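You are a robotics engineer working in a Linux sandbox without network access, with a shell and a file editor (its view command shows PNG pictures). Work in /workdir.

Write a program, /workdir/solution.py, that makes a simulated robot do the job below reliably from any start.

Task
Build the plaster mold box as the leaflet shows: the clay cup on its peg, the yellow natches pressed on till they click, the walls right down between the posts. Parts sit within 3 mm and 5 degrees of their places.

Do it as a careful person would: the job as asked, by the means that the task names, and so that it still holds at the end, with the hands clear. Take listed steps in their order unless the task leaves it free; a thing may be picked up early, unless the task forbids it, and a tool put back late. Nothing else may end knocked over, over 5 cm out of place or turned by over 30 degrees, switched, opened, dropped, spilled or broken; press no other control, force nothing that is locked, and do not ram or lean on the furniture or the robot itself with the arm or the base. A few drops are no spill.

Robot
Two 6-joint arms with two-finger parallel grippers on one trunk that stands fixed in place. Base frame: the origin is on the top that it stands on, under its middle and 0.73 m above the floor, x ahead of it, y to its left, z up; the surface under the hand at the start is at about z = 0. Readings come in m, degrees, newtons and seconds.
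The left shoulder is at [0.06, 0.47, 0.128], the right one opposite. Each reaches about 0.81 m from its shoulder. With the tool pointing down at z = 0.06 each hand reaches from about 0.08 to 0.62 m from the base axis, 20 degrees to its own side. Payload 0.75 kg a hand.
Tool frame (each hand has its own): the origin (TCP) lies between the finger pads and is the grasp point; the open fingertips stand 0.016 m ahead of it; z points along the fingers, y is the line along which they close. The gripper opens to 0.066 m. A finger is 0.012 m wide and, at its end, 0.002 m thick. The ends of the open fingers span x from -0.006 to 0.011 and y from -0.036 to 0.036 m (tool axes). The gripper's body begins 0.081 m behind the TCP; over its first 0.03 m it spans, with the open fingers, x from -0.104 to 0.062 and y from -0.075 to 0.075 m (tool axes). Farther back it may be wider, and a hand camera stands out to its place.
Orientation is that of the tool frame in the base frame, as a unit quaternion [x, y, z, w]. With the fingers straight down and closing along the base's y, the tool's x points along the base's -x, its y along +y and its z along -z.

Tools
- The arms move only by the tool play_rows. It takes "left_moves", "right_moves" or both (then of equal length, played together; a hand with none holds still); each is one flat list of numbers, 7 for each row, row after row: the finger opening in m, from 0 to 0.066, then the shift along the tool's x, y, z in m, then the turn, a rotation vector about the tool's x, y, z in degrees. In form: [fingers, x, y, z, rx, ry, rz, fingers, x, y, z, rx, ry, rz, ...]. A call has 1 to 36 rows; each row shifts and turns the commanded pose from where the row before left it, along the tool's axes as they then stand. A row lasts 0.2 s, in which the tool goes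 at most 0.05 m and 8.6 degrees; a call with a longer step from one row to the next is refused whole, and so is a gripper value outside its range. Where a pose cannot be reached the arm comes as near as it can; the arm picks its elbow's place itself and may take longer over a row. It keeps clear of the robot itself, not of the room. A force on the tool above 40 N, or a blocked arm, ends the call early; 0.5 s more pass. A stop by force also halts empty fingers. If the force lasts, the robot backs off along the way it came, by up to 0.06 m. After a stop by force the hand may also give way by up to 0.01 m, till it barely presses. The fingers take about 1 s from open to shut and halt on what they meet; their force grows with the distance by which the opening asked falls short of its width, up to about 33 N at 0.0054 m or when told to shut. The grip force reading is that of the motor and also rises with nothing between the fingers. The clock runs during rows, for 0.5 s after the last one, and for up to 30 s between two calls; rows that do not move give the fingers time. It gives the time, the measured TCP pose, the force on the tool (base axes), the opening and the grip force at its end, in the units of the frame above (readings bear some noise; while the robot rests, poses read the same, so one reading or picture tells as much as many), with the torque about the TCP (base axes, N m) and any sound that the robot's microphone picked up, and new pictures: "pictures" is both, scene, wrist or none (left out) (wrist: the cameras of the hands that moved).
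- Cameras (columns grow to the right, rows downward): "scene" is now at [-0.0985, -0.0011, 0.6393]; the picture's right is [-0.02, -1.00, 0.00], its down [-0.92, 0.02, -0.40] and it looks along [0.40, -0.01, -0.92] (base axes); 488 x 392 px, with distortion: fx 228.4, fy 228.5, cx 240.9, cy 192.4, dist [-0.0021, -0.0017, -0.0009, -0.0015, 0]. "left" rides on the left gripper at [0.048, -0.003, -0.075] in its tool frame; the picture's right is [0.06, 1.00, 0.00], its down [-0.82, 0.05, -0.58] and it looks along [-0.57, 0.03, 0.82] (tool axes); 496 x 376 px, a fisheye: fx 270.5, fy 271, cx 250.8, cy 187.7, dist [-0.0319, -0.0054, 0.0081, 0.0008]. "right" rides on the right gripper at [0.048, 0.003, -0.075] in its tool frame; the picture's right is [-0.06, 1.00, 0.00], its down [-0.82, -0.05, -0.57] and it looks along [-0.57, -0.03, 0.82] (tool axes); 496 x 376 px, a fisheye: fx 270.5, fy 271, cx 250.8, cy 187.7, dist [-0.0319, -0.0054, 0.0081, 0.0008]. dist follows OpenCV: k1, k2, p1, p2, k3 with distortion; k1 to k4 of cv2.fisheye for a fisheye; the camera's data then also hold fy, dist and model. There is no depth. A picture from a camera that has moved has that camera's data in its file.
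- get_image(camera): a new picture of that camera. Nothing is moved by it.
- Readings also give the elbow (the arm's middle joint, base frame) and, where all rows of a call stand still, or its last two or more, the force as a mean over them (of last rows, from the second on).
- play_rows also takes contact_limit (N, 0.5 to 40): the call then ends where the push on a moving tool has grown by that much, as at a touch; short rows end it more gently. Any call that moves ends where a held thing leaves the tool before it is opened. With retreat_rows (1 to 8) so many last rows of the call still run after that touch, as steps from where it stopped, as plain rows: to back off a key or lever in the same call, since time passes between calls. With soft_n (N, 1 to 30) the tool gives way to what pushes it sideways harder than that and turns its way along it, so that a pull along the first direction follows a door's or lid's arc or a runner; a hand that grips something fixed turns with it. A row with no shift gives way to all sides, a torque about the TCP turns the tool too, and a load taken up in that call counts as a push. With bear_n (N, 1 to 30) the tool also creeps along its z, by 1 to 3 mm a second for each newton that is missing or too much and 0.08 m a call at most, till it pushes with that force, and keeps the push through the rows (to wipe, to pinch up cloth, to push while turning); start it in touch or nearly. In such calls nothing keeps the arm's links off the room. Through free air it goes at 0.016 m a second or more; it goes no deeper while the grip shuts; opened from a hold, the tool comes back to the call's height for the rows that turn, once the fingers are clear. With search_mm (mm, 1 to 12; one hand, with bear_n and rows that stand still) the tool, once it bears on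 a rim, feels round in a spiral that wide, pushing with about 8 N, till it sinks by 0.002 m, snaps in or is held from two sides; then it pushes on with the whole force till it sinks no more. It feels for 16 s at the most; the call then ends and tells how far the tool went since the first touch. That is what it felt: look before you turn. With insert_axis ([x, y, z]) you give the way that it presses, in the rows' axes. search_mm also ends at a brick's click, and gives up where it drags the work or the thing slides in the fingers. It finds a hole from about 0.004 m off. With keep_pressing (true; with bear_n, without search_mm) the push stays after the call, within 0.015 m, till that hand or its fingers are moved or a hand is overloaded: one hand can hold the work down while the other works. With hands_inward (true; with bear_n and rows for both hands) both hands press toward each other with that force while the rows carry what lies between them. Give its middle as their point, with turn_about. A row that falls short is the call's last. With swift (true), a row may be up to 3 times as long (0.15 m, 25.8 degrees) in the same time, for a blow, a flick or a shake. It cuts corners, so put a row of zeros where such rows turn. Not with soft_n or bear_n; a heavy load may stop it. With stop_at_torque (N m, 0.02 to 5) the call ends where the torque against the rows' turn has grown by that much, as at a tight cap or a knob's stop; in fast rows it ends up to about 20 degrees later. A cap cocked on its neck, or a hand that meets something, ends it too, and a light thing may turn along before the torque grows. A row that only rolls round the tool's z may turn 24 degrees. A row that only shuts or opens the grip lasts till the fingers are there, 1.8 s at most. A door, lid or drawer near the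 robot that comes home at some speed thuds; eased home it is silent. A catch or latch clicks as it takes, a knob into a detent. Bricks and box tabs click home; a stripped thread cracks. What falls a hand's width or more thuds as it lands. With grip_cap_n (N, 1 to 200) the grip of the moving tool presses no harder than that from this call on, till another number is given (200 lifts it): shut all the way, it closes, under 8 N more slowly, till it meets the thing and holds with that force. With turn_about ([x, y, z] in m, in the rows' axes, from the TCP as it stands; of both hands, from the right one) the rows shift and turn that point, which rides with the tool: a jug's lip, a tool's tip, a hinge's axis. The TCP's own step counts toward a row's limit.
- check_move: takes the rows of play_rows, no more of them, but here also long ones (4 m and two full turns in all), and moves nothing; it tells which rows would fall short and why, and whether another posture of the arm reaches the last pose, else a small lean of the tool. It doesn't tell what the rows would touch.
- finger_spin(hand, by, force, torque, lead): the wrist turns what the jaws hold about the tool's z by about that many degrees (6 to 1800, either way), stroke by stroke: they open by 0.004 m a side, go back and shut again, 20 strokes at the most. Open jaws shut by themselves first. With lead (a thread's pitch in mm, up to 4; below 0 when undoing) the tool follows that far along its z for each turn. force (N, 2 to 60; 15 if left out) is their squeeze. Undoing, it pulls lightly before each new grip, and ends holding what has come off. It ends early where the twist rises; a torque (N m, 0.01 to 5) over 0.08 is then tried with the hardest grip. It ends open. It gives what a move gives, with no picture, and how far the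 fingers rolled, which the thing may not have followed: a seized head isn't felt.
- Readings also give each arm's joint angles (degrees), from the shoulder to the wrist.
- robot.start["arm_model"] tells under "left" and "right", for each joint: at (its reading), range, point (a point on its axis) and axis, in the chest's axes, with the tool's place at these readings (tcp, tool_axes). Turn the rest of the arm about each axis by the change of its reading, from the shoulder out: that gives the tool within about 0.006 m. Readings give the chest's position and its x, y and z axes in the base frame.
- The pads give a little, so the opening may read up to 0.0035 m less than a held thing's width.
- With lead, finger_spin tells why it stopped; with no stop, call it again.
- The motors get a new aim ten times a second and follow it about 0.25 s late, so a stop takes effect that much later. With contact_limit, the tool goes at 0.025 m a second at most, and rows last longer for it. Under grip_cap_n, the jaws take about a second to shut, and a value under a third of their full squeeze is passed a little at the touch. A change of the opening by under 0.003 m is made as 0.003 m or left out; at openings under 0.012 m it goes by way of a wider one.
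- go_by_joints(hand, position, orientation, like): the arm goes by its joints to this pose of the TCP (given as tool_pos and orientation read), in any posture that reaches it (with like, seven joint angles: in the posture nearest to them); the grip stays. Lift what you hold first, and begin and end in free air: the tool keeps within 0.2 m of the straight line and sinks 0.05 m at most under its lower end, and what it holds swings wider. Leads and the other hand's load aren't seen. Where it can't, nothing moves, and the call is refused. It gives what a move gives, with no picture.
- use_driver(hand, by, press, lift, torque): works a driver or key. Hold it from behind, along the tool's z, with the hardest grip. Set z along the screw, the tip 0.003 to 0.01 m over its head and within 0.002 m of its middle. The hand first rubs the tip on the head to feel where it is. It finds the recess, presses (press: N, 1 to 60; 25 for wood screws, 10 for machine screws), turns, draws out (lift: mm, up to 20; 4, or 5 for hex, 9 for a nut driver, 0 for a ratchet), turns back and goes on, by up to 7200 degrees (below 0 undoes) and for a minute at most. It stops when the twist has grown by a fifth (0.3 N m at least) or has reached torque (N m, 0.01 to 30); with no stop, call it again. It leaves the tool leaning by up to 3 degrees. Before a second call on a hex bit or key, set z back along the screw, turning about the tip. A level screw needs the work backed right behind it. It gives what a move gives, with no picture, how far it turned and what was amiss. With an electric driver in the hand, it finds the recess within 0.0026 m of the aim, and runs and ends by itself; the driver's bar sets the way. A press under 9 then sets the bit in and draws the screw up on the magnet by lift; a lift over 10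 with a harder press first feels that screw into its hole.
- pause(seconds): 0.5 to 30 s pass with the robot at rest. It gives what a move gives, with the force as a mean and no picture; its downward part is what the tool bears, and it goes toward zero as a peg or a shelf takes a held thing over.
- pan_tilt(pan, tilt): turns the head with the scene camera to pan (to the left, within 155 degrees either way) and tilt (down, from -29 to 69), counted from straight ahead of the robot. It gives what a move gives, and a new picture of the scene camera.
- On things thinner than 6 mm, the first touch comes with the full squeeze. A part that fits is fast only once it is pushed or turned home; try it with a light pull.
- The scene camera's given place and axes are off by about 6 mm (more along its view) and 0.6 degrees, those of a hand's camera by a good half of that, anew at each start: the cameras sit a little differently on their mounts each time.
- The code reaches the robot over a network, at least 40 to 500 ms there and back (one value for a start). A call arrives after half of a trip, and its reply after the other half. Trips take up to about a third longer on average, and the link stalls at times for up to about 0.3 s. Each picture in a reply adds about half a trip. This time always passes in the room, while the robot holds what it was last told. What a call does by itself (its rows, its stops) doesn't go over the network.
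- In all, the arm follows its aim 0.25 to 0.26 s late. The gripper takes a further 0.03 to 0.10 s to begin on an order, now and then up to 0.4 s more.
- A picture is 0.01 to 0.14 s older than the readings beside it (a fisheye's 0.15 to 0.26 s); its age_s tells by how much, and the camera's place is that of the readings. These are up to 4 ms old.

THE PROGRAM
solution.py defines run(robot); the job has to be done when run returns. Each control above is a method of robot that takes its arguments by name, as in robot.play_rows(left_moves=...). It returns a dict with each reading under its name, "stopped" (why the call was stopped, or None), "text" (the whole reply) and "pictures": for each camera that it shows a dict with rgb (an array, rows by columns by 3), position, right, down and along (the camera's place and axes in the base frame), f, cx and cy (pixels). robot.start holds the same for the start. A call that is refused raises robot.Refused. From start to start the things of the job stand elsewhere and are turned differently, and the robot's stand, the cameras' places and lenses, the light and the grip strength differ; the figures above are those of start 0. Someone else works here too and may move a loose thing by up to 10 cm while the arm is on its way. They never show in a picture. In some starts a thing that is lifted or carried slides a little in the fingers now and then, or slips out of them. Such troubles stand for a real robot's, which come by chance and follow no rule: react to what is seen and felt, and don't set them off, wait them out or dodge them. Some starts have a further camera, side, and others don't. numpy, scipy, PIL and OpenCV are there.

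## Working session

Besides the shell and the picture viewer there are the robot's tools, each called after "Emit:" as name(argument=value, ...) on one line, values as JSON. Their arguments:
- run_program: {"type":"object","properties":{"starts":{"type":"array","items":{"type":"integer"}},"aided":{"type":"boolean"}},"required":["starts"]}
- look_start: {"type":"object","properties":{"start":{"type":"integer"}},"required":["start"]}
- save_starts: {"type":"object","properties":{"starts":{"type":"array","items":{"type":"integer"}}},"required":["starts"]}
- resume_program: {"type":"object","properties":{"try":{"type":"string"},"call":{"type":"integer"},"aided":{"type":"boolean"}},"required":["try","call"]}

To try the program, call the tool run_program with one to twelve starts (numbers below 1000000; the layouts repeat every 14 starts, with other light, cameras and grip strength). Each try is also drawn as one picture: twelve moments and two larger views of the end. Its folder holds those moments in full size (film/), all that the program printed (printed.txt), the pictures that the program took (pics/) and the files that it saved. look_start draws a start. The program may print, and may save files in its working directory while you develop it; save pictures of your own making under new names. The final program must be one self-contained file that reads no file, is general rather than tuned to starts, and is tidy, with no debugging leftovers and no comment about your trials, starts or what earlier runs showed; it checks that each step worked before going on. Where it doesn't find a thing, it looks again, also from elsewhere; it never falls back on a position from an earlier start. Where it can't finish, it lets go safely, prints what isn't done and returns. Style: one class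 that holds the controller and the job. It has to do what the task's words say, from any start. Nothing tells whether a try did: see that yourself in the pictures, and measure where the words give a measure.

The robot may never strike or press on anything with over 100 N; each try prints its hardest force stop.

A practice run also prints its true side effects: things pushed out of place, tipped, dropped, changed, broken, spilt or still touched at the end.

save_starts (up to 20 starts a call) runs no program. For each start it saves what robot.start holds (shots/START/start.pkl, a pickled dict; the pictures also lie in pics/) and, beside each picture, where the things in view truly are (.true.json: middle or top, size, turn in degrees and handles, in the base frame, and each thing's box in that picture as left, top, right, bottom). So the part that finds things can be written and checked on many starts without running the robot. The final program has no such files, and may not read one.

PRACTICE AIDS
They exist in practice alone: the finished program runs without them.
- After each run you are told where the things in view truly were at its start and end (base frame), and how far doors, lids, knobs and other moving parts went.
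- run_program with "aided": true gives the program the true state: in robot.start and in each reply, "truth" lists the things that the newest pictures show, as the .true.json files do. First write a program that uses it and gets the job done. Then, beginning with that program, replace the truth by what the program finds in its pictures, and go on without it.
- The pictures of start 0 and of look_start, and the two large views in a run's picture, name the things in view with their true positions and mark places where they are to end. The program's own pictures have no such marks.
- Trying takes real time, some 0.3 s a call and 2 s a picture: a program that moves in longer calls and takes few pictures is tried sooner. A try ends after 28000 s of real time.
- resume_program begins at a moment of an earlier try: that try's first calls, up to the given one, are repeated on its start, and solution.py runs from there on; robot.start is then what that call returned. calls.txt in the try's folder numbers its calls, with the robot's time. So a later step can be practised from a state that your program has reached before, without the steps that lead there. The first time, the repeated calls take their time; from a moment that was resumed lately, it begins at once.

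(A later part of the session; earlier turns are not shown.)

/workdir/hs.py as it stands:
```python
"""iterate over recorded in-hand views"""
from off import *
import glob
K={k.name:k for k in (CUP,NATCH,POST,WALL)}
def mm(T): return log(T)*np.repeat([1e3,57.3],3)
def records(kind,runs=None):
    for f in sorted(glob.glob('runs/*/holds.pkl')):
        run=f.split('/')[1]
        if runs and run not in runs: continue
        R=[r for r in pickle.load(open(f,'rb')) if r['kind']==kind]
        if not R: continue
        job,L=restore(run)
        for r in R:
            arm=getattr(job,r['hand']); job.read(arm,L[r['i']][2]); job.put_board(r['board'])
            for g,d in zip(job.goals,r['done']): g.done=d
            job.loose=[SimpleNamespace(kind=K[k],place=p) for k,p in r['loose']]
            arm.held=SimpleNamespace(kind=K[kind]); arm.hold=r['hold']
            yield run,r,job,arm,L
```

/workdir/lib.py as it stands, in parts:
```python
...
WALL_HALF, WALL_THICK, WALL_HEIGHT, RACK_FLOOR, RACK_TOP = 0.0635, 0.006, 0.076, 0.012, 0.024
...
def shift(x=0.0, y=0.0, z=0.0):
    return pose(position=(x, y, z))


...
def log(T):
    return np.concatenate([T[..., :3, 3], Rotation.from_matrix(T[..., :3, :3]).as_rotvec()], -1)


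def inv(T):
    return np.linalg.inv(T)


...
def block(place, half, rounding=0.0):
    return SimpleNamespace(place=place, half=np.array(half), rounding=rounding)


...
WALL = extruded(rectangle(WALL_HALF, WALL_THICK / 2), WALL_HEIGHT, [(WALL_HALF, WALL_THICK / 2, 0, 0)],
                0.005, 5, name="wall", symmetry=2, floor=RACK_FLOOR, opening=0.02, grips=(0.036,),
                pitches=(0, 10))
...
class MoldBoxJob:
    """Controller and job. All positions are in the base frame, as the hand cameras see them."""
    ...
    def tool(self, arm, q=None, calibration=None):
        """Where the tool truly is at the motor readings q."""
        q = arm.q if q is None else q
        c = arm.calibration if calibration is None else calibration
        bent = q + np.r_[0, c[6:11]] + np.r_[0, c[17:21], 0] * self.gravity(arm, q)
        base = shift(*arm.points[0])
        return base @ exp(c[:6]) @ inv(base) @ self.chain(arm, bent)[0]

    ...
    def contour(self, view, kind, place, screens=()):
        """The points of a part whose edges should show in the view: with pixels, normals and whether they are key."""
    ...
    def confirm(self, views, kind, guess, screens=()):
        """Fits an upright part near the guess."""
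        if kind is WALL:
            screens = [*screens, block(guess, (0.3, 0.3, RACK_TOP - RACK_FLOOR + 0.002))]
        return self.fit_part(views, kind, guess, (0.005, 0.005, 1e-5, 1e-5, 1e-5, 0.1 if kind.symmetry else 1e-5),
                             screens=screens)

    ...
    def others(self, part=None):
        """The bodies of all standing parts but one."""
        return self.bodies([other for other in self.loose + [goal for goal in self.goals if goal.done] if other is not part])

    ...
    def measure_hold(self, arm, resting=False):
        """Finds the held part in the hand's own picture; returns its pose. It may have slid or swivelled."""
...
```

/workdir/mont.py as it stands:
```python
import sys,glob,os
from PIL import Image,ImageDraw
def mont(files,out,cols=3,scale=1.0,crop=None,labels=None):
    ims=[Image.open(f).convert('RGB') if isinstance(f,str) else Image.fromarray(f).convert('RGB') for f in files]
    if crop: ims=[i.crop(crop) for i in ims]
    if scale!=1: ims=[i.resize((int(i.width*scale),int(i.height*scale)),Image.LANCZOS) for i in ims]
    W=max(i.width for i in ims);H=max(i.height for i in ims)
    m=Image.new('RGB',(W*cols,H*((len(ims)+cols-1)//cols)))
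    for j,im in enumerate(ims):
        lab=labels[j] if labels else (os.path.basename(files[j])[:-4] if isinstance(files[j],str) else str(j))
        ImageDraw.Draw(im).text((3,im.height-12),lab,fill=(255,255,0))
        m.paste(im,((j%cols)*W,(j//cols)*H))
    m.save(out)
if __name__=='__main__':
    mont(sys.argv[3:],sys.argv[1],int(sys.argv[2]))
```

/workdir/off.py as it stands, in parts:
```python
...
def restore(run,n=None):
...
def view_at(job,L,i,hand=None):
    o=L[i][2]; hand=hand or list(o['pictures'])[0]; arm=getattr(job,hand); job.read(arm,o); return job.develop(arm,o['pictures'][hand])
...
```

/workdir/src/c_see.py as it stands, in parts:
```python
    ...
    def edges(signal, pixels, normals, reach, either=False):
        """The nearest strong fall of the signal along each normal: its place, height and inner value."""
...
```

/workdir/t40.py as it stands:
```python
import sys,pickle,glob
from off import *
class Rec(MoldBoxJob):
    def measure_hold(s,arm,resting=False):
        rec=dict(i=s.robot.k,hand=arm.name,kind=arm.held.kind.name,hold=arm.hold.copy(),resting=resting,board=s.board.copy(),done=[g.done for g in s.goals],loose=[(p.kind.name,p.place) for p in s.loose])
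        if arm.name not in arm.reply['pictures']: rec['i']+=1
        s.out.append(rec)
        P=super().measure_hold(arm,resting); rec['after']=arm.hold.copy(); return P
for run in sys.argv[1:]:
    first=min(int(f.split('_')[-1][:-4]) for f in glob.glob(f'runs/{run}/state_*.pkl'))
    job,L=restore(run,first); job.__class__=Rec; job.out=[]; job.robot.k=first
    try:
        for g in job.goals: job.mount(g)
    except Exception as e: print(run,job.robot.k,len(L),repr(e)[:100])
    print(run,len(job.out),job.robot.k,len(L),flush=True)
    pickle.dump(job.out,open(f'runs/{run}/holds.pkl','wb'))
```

View /workdir/v/a.png

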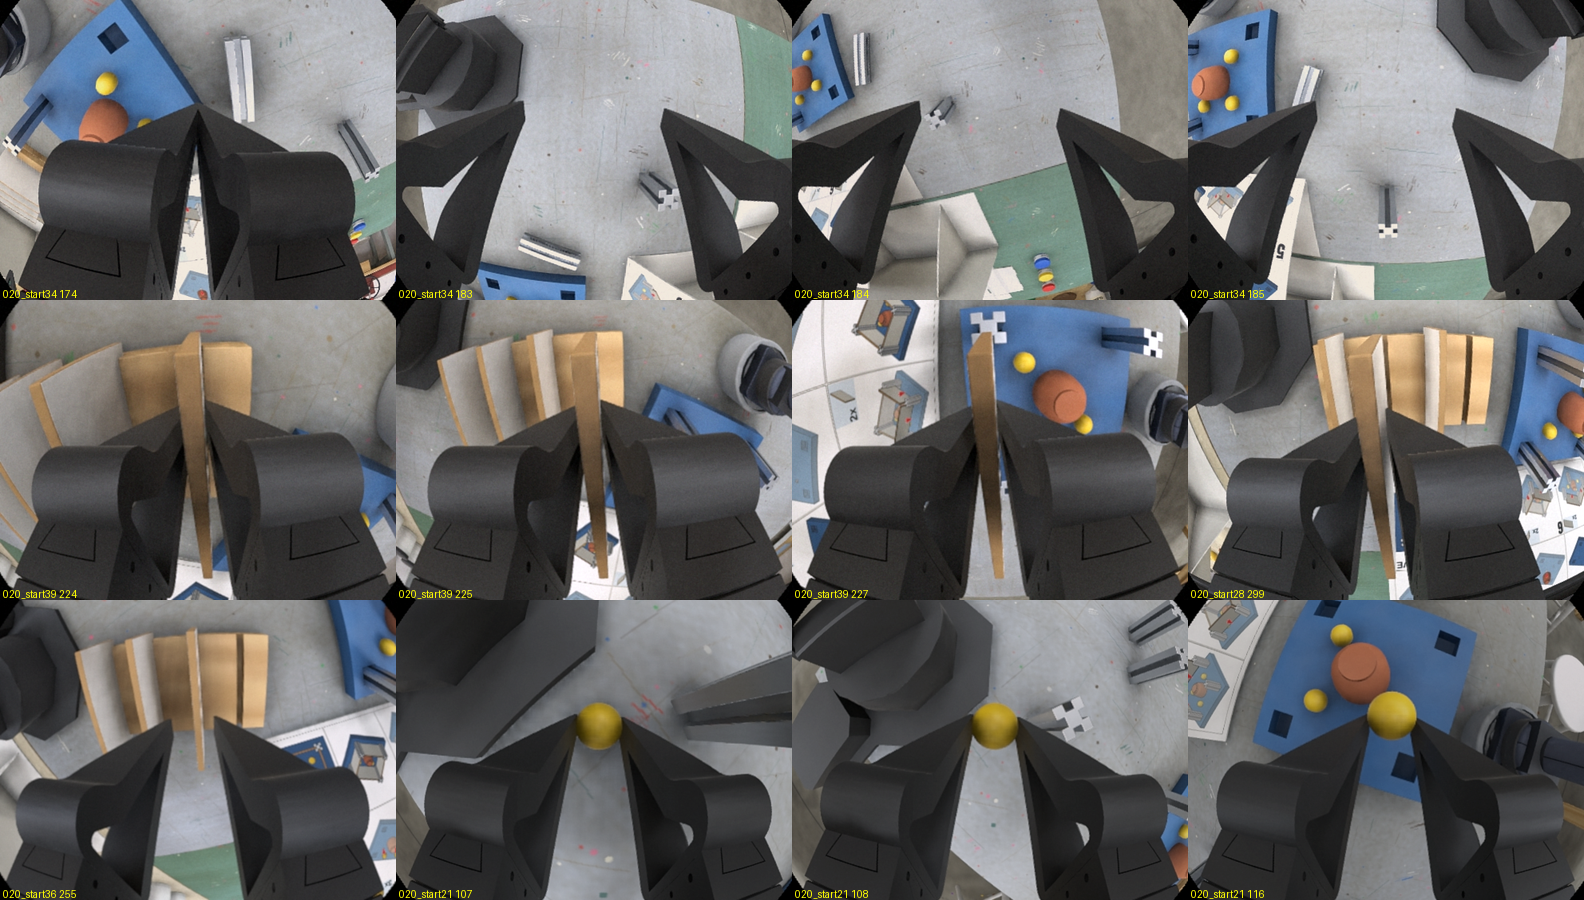

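```bash
cd /workdir && awk '$1>=99 && $1<=200' runs/020_start21/dev.txt | cut -c1-150 | grep -v "board\|carried" | head -44; export OMP_NUM_THREADS=1 OPENBLAS_NUM_THREADS=1; python3 t40.py 020_start{21,26,28,30,33,34} > /tmp/a.txt 2>&1 & python3 t40.py 020_start{35,36,37,38,39,40} > /tmp/b.txt 2>&1; wait; grep -h "^020" /tmp/a.txt /tmp/b.txt
```

```text
99 CHOOSE natch 8 checks True
99 PICK left natch [  73.  334.    0. -135.] pitch -32 h 9 t 274.8
102    recheck [-0.7  0.2 -0. ] q 1.00 s 1.00
103    recheck [-0.5  0.2 -0. ] q 1.00 s 1.00
107    hold [-0.4  0.6 -0.  -0.   0.  -0. ] q 0.82 w 0.0207 at   [77, 337, 10, 123.0, 0]
108    hold SLID [ 0.  -0.1 -3.7  0.   0.   0. ] q 0.95 w 0.0207 at   [78, 338, 134, 122.0, 0]
110    hold [ 0.   0.   1.8  0.  -0.  -0. ] q 0.92 w 0.0207 at   [136, 20, 138, 2.0, 0]
114    hold [ 0.   0.  -0.1 -0.  -0.  -0. ] q 0.88 w 0.0207 at [-0.1 -1.3  7.5  0.  -0.   0.1]  [137, 20, 48, 3.0, 1]
116    hold [ 0.  0.  0.  0. -0.  0.] q 0.10* w 0.0207 at [ 6.2 -0.4 97.5  0.3 -1.6  0.2]  [137, 21, 142, 0.0, 4]
119    hold [ 0.  0.  0.  0. -0.  0.] q 0.10* w 0.0207 at [-1.1 -0.7  6.8  0.2  0.1 -0. ]  [138, 15, 51, 0.0, 6]
123    hold [ 0.  0.  0.  0. -0.  0.] q 0.12* w 0.0207 at [ 1.3 -2.   7.8 -0.  -0.  -0.2]  [139, 17, 52, 0.0, 6]
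127    hold [ 0.  0.  0.  0. -0.  0.] q 0.23* w 0.0207 at [-10.9  -2.9  95.   -0.2   1.4   0.9]  [144, 6, 141, 2.0, 18]
130    hold [ 0.  0.  0.  0. -0.  0.] q 0.15* w 0.0207 at [ 1.9 -2.7  7.7 -0.2  0.  -0.1]  [140, 17, 53, 1.0, 19]
134    hold [ 0.  0.  0.  0. -0.  0.] q 0.15* w 0.0207 at [ 6.4 -2.2 98.8 -0.1 -1.1 -0.6]  [138, 23, 147, 0.0, 12]
137    hold [ 0.  0.  0.  0. -0.  0.] q 0.13* w 0.0207 at [ 1.5 -1.7  7.4  0.   0.  -0.5]  [138, 19, 56, 0.0, 13]
141    hold [ 0.  0.  0.  0. -0.  0.] q 0.10* w 0.0203 at [-4.5 -4.1 92.9 -0.1  1.4 -0.3]  [143, 13, 141, 0.0, 2]
144    hold [ 0.  0.  0.  0. -0.  0.] q 0.12* w 0.0203 at [ 2.4 -2.1  6.9 -0.2 -0.1 -0.5]  [139, 18, 55, 0.0, 3]
146    hold [ 0.  0.  0.  0. -0.  0.] q 0.12* w 0.0203 at [ 8.2 -1.8 97.6  0.2 -1.6 -0.1]  [138, 24, 146, 0.0, 4]
146 TROUBLE Trouble('the natch does not go on') []
146    hold [ 0.  0.  0.  0. -0.  0.] q 0.12* w 0.0203 at [ 8.2 -1.8 97.6  0.2 -1.6 -0.1]  [138, 24, 146, 0.0, 4]
153    hold [ 0.  0.  0.  0. -0.  0.] q 0.13* w 0.0203 at   [79, 340, 24, 120.0, 4]
161 SITS natch 3 False [ 2.9 -0.1 17.8 -0.   0.  -0. ] q 0.13 s 2.00 [210, 21, 38, -151.0, 0]
167 SURVEY left [('natch', 76, 336), ('post', 329, 302), ('post', 275, 263), ('post', 187, 121), ('post', 121, 303)]
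171 CHOOSE natch 4 checks True
171 PICK left natch [ 76. 336.   0. -75.] pitch -0 h 9 t 477.7
173    recheck [-0.2  1.1  0. ] q 1.00 s 1.00
174    recheck [ 0.4  0.9 -0. ] q 0.98 s 1.00
177    hold [-0.2 -0.1 -0.   0.  -0.  -0. ] q 0.87 w 0.0211 at   [80, 339, 10, 111.0, 0]
178    hold [ 0.   0.  -0.5  0.  -0.  -0. ] q 0.88 w 0.0211 at   [80, 340, 134, 111.0, 0]
181    hold [ 0.   0.1  0.   0.  -0.  -0. ] q 0.88 w 0.0211 at   [136, 22, 137, -39.0, 1]
184    hold [ 0.  -0.   0.2 -0.  -0.   0. ] q 0.79 w 0.0211 at [ 0.1 -0.7  7.1 -0.1 -0.  -0.1]  [137, 22, 46, -39.0, 0]
188 SITS natch 3 True [ 0.4 -0.4  0.3 -0.   0.   0. ] q 0.97 s 1.30 [138, 22, 38, -36.0, 0]
189 PICK left post [187. 121.   0. -67.] pitch 20 h 50 t 526.4
192    recheck [-0.2 -0.   0.2] q 1.00 s 1.00
193    recheck [0.3 0.7 0.3] q 1.00 s 1.00
196    hold [-0.1 -0.1 -0.2  0.2  0.6  0. ] q 0.85 w 0.0234 at   [190, 125, 49, -66.0, 0]
197    hold [ 0.1 -0.   0.1  0.  -0.2 -0.1] q 0.77 w 0.0234 at   [189, 126, 173, -66.0, 0]
199    hold [-0.  -0.  -0.1 -0.   0.2 -0.1] q 0.92 w 0.0234 at   [244, -85, 175, -90.0, 0]
200    hold [-0.   0.   0.  -0.  -0.  -0.1] q 0.92 w 0.0234 at [ 0.9  1.4 48.6  6.8 -6.6 -0.1]  [238, -80, 107, -91.0, 10]
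020_start21 91 407 418
020_start26 75 330 341
020_start28 81 368 379
020_start30 75 352 363
020_start33 75 321 332
020_start34 269 272 Trouble('the near left post could not be put in place')
020_start34 40 269 272
020_start35 75 328 339
020_start36 75 320 331
020_start37 76 340 351
020_start38 75 310 321
020_start39 75 345 356
020_start40 77 327 338
```

```bash
cd /workdir && python3 - <<'E'
import glob,re,collections
C=collections.defaultdict(list)
for f in sorted(glob.glob('runs/0[12][790]_start*/dev.txt')):
    cur=None
    for l in open(f):
        m=re.match(r'(\d+) PICK (\w+) (\w+).*pitch (-?\d+) h (\d+)',l)
        if m: cur=(m[3],int(m[4]),int(m[5]),int(m[1]))
        m=re.match(r'(\d+) SITS',l)
        if m and cur: C[cur[:3]].append(int(m[1])-cur[3]); cur=None
for k in sorted(C): print(k,len(C[k]),sorted(C[k])[len(C[k])//2],sorted(C[k])[-6:])
E
cat > t47.py <<'E'
from hs import *
from mont import mont
Q=[];ims=[];labs=[]
for run,r,job,arm,L in records('wall',[f'020_start{k}' for k in range(50)]):
    F=[]; f0=MoldBoxJob.fit_part
    def spy(*a,**k): F.append(f0(job,*a,**k)); return F[-1]
    job.fit_part=spy
    job.measure_hold(arm,r['resting']); d=mm(inv(r['hold'])@arm.hold); d0=mm(inv(job.tool(arm)@r['hold'])@F[0].place)
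    Q.append(F[0].match)
    if F[0].match<0.85 or np.abs(d).max()>2: print(run,r['i'],int(r['resting']),'first',d0[[0,2,4]].round(1),'m %.2f q %.2f s %.2f'%(F[0].match,F[0].quality,F[0].sight),'final',d[[0,2,4]].round(1),'%.2f'%max(f.match for f in F))
print(len(Q))
E
python3 t47.py
```

```text
('cup', 0, 22) 36 19 [23, 23, 23, 24, 25, 27]
('natch', -32, 9) 2 62 [23, 62]
('natch', -24, 9) 3 18 [17, 18, 26]
('natch', -12, 9) 15 20 [21, 21, 22, 23, 24, 25]
('natch', 0, 9) 90 18 [25, 26, 27, 27, 32, 43]
('natch', 12, 9) 4 18 [15, 16, 18, 20]
('post', -10, 50) 9 20 [19, 20, 20, 23, 24, 26]
('post', 0, 50) 1 17 [17]
('post', 10, 50) 73 21 [26, 26, 26, 28, 29, 31]
('post', 20, 50) 40 22 [27, 28, 28, 28, 29, 30]
('wall', 0, 36) 146 20 [27, 27, 32, 72, 93, 117]
020_start21 294 1 first [-0.4  3.2 -0.5] m 0.80 q 0.75 s 0.33 final [-0.4  3.2 -0.5] 0.80
020_start21 295 0 first [-0.1 -3.2  0.8] m 0.82 q 0.72 s 0.33 final [-0.1 -3.2  0.8] 0.86
020_start26 274 0 first [-1.7 -2.1  2.8] m 1.00 q 1.00 s 0.33 final [-1.7 -2.1  2.8] 1.00
020_start28 257 0 first [-0.1  0.1  0.2] m 0.79 q 0.75 s 0.33 final [-0.1  0.1  0.2] 0.80
020_start28 299 0 first [-0.1  0.1  0.2] m 0.77 q 0.72 s 0.33 final [ 3.9 -4.6 -6.2] 0.84
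020_start28 301 0 first [-2.3  2.6  3. ] m 0.58 q 0.41 s 0.33 final [-3.2  4.8  5.9] 0.92
020_start28 320 0 first [-0.5  0.6  0.6] m 0.81 q 0.72 s 0.33 final [-0.5  0.6  0.6] 0.82
020_start30 243 1 first [-0.1  0.3  0.1] m 0.74 q 0.66 s 0.33 final [-0.1  0.3  0.1] 0.74
020_start30 244 0 first [-0.5 -0.1  0.6] m 0.81 q 0.72 s 0.33 final [-0.5 -0.1  0.6] 0.81
020_start30 268 0 first [-0.4 -0.9  0.4] m 0.84 q 0.75 s 0.33 final [-0.4 -0.9  0.4] 0.89
020_start30 334 0 first [-0.1  0.1  0.2] m 0.83 q 0.81 s 0.33 final [-0.1  0.1  0.2] 0.85
020_start33 218 1 first [-0.2 -0.  -0.2] m 0.75 q 0.72 s 0.33 final [-0.2 -0.  -0.2] 0.75
020_start33 219 0 first [-0.1  0.4  0.4] m 0.77 q 0.75 s 0.33 final [-0.1  0.4  0.4] 0.77
020_start33 262 1 first [-0.4  0.3 -0.1] m 0.84 q 0.97 s 0.33 final [-0.4  0.3 -0.1] 0.84
020_start33 263 0 first [-0.1  0.1  0.2] m 0.78 q 0.88 s 0.33 final [-0.1  0.1  0.2] 0.78
020_start33 288 1 first [-0.1  0.3 -0.1] m 0.68 q 0.72 s 0.33 final [-0.1  0.3 -0.1] 0.68
020_start33 289 0 first [-0.2  0.4  0.3] m 0.64 q 0.75 s 0.33 final [-0.2  0.4  0.3] 0.64
020_start35 231 1 first [-0.5  2.6 -0.1] m 0.83 q 0.88 s 0.33 final [-0.5  2.6 -0.1] 0.83
020_start35 232 0 first [-0.1 -2.4  0.4] m 0.78 q 0.78 s 0.33 final [-0.1 -2.4  0.4] 0.84
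020_start35 251 1 first [1.  0.7 0.1] m 0.68 q 0.50 s 0.04 final [1.  0.7 0.1] 0.68
020_start36 218 0 first [-0.9  1.1  0.8] m 0.77 q 0.72 s 0.33 final [-0.9  1.1  0.8] 0.77
020_start36 268 0 first [-0.1  0.7  0.2] m 0.79 q 0.72 s 0.33 final [-0.1  0.7  0.2] 0.82
020_start36 287 0 first [-0.2  0.7  0.3] m 0.80 q 0.75 s 0.33 final [-0.2  0.7  0.3] 0.80
020_start36 296 0 first [ 0.2 -0.3 -0.2] m 0.84 q 0.82 s 0.23 final [ 0.2 -0.3 -0.2] 0.84
020_start36 307 1 first [ 0.2 -0.7 -0.2] m 0.67 q 0.66 s 0.33 final [ 0.2 -0.7 -0.2] 0.67
020_start36 308 0 first [-0.1  0.5  0.1] m 0.77 q 0.72 s 0.33 final [-0.1  0.5  0.1] 0.77
020_start37 223 0 first [-0.6  0.6  0.6] m 0.84 q 0.69 s 0.33 final [-0.6  0.6  0.6] 0.84
020_start37 298 0 first [-0.2  0.1  0.2] m 0.84 q 0.72 s 0.33 final [-0.2  0.1  0.2] 0.88
020_start38 237 1 first [ 0.9  3.4 -0.5] m 0.93 q 1.00 s 0.10 final [ 0.9  3.4 -0.5] 0.93
020_start38 238 0 first [-0.2 -3.2  0.5] m 0.97 q 0.97 s 0.33 final [-0.2 -3.2  0.5] 0.97
020_start39 225 0 first [-0.1  0.1  0.2] m 0.75 q 0.69 s 0.33 final [ 4.5 -5.2 -6.8] 0.84
020_start39 227 0 first [-0.4  0.6  0.6] m 0.70 q 0.69 s 0.17 final [-3.2  4.4  4.9] 0.82
020_start39 308 0 first [-0.4  0.3  0.5] m 0.76 q 0.62 s 0.33 final [ 4.4 -5.2 -6.7] 0.84
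020_start39 310 0 first [-0.   1.8  0.3] m 0.63 q 0.69 s 0.17 final [-3.2  5.8  4.8] 0.80
020_start39 313 0 first [-0.9  0.8  1.2] m 0.83 q 0.81 s 0.33 final [-0.9  0.8  1.2] 0.84
020_start39 315 0 first [-0.   0.   0.2] m 0.81 q 0.70 s 0.21 final [-0.   0.   0.2] 0.85
020_start39 328 0 first [-0.1  0.4  0.4] m 0.77 q 0.69 s 0.33 final [ 4.1 -4.6 -6.1] 0.86
020_start39 330 0 first [-0.3  0.2  0.5] m 0.73 q 0.75 s 0.17 final [-3.2  4.   4.7] 0.82
334
```

```bash
cd /workdir && grep -B3 "^255 TROUBLE" runs/020_start36/dev.txt | head -3 >/dev/null; grep -h -A2 "PICK right wall" runs/020_*/dev.txt runs/019_*/dev.txt| grep recheck | awk '{print $(NF-2)}' | sort -n | head -12 | tr '\n' ' '; cat > t39.py <<'E'
from off import *
from mont import mont
def mm(T): return log(T)*np.repeat([1e3,57.3],3)
ims=[];labs=[]
def big(job,v,kind,P,scr):
    pts,px,nm,key=job.contour(v,kind,P,scr)
    f,ht,_=job.edges(getattr(v,kind.signal),px,nm,2); err=np.abs(((f-px)*nm).sum(1))
    x0=210; S=4.3
    im=cv2.resize(v.image.astype(np.uint8)[20:230,x0:x0+75],None,fx=S,fy=S,interpolation=cv2.INTER_CUBIC)
    for q,a,e,k in zip(px,ht,err,key): cv2.circle(im,tuple((((q-(x0,20))+.5)*S).astype(int)),2 if k else 1,(0,255,0) if a>10 and e<1.1 else (255,0,0) if a>10 else (0,0,255),-1)
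    return im
for run,i in (('020_start36',255),):
    job,L=restore(run,i)
    v=view_at(job,L,i)
    part=min(job.loose,key=lambda p:np.linalg.norm(p.place[:2,3]-(0.192,-0.257)))
    for dy in (0,0.001,-0.001,0.002):
        P=part.place@shift(y=dy)
        r=job.confirm([v],WALL,P,job.others(part))
        print(run,i,mm(inv(part.place)@r.place),r.quality,r.sight,r.match)
        ims.append(big(job,v,WALL,r.place,job.others(part)+[block(P, (0.3, 0.3, RACK_TOP - RACK_FLOOR + 0.002))])); labs.append(str(i))
mont(ims,'v/a.png',4,1,labels=labs)
E
python3 t39.py
```

```text
0.60 0.62 0.65 0.65 0.65 0.67 0.67 0.67 0.68 0.70 0.70 0.70 020_start36 255 [ 0.3  -0.3   0.    0.   -0.   -0.63] 0.55 1.0 0.775
020_start36 255 [-0.4   0.25 -0.   -0.   -0.   -0.5 ] 0.65 1.0 0.7833333333333333
020_start36 255 [ 0.39 -0.33  0.    0.   -0.   -0.62] 0.5333333333333333 1.0 0.7666666666666666
020_start36 255 [-0.4   0.25 -0.   -0.   -0.   -0.61] 0.6333333333333333 1.0 0.7749999999999999
```

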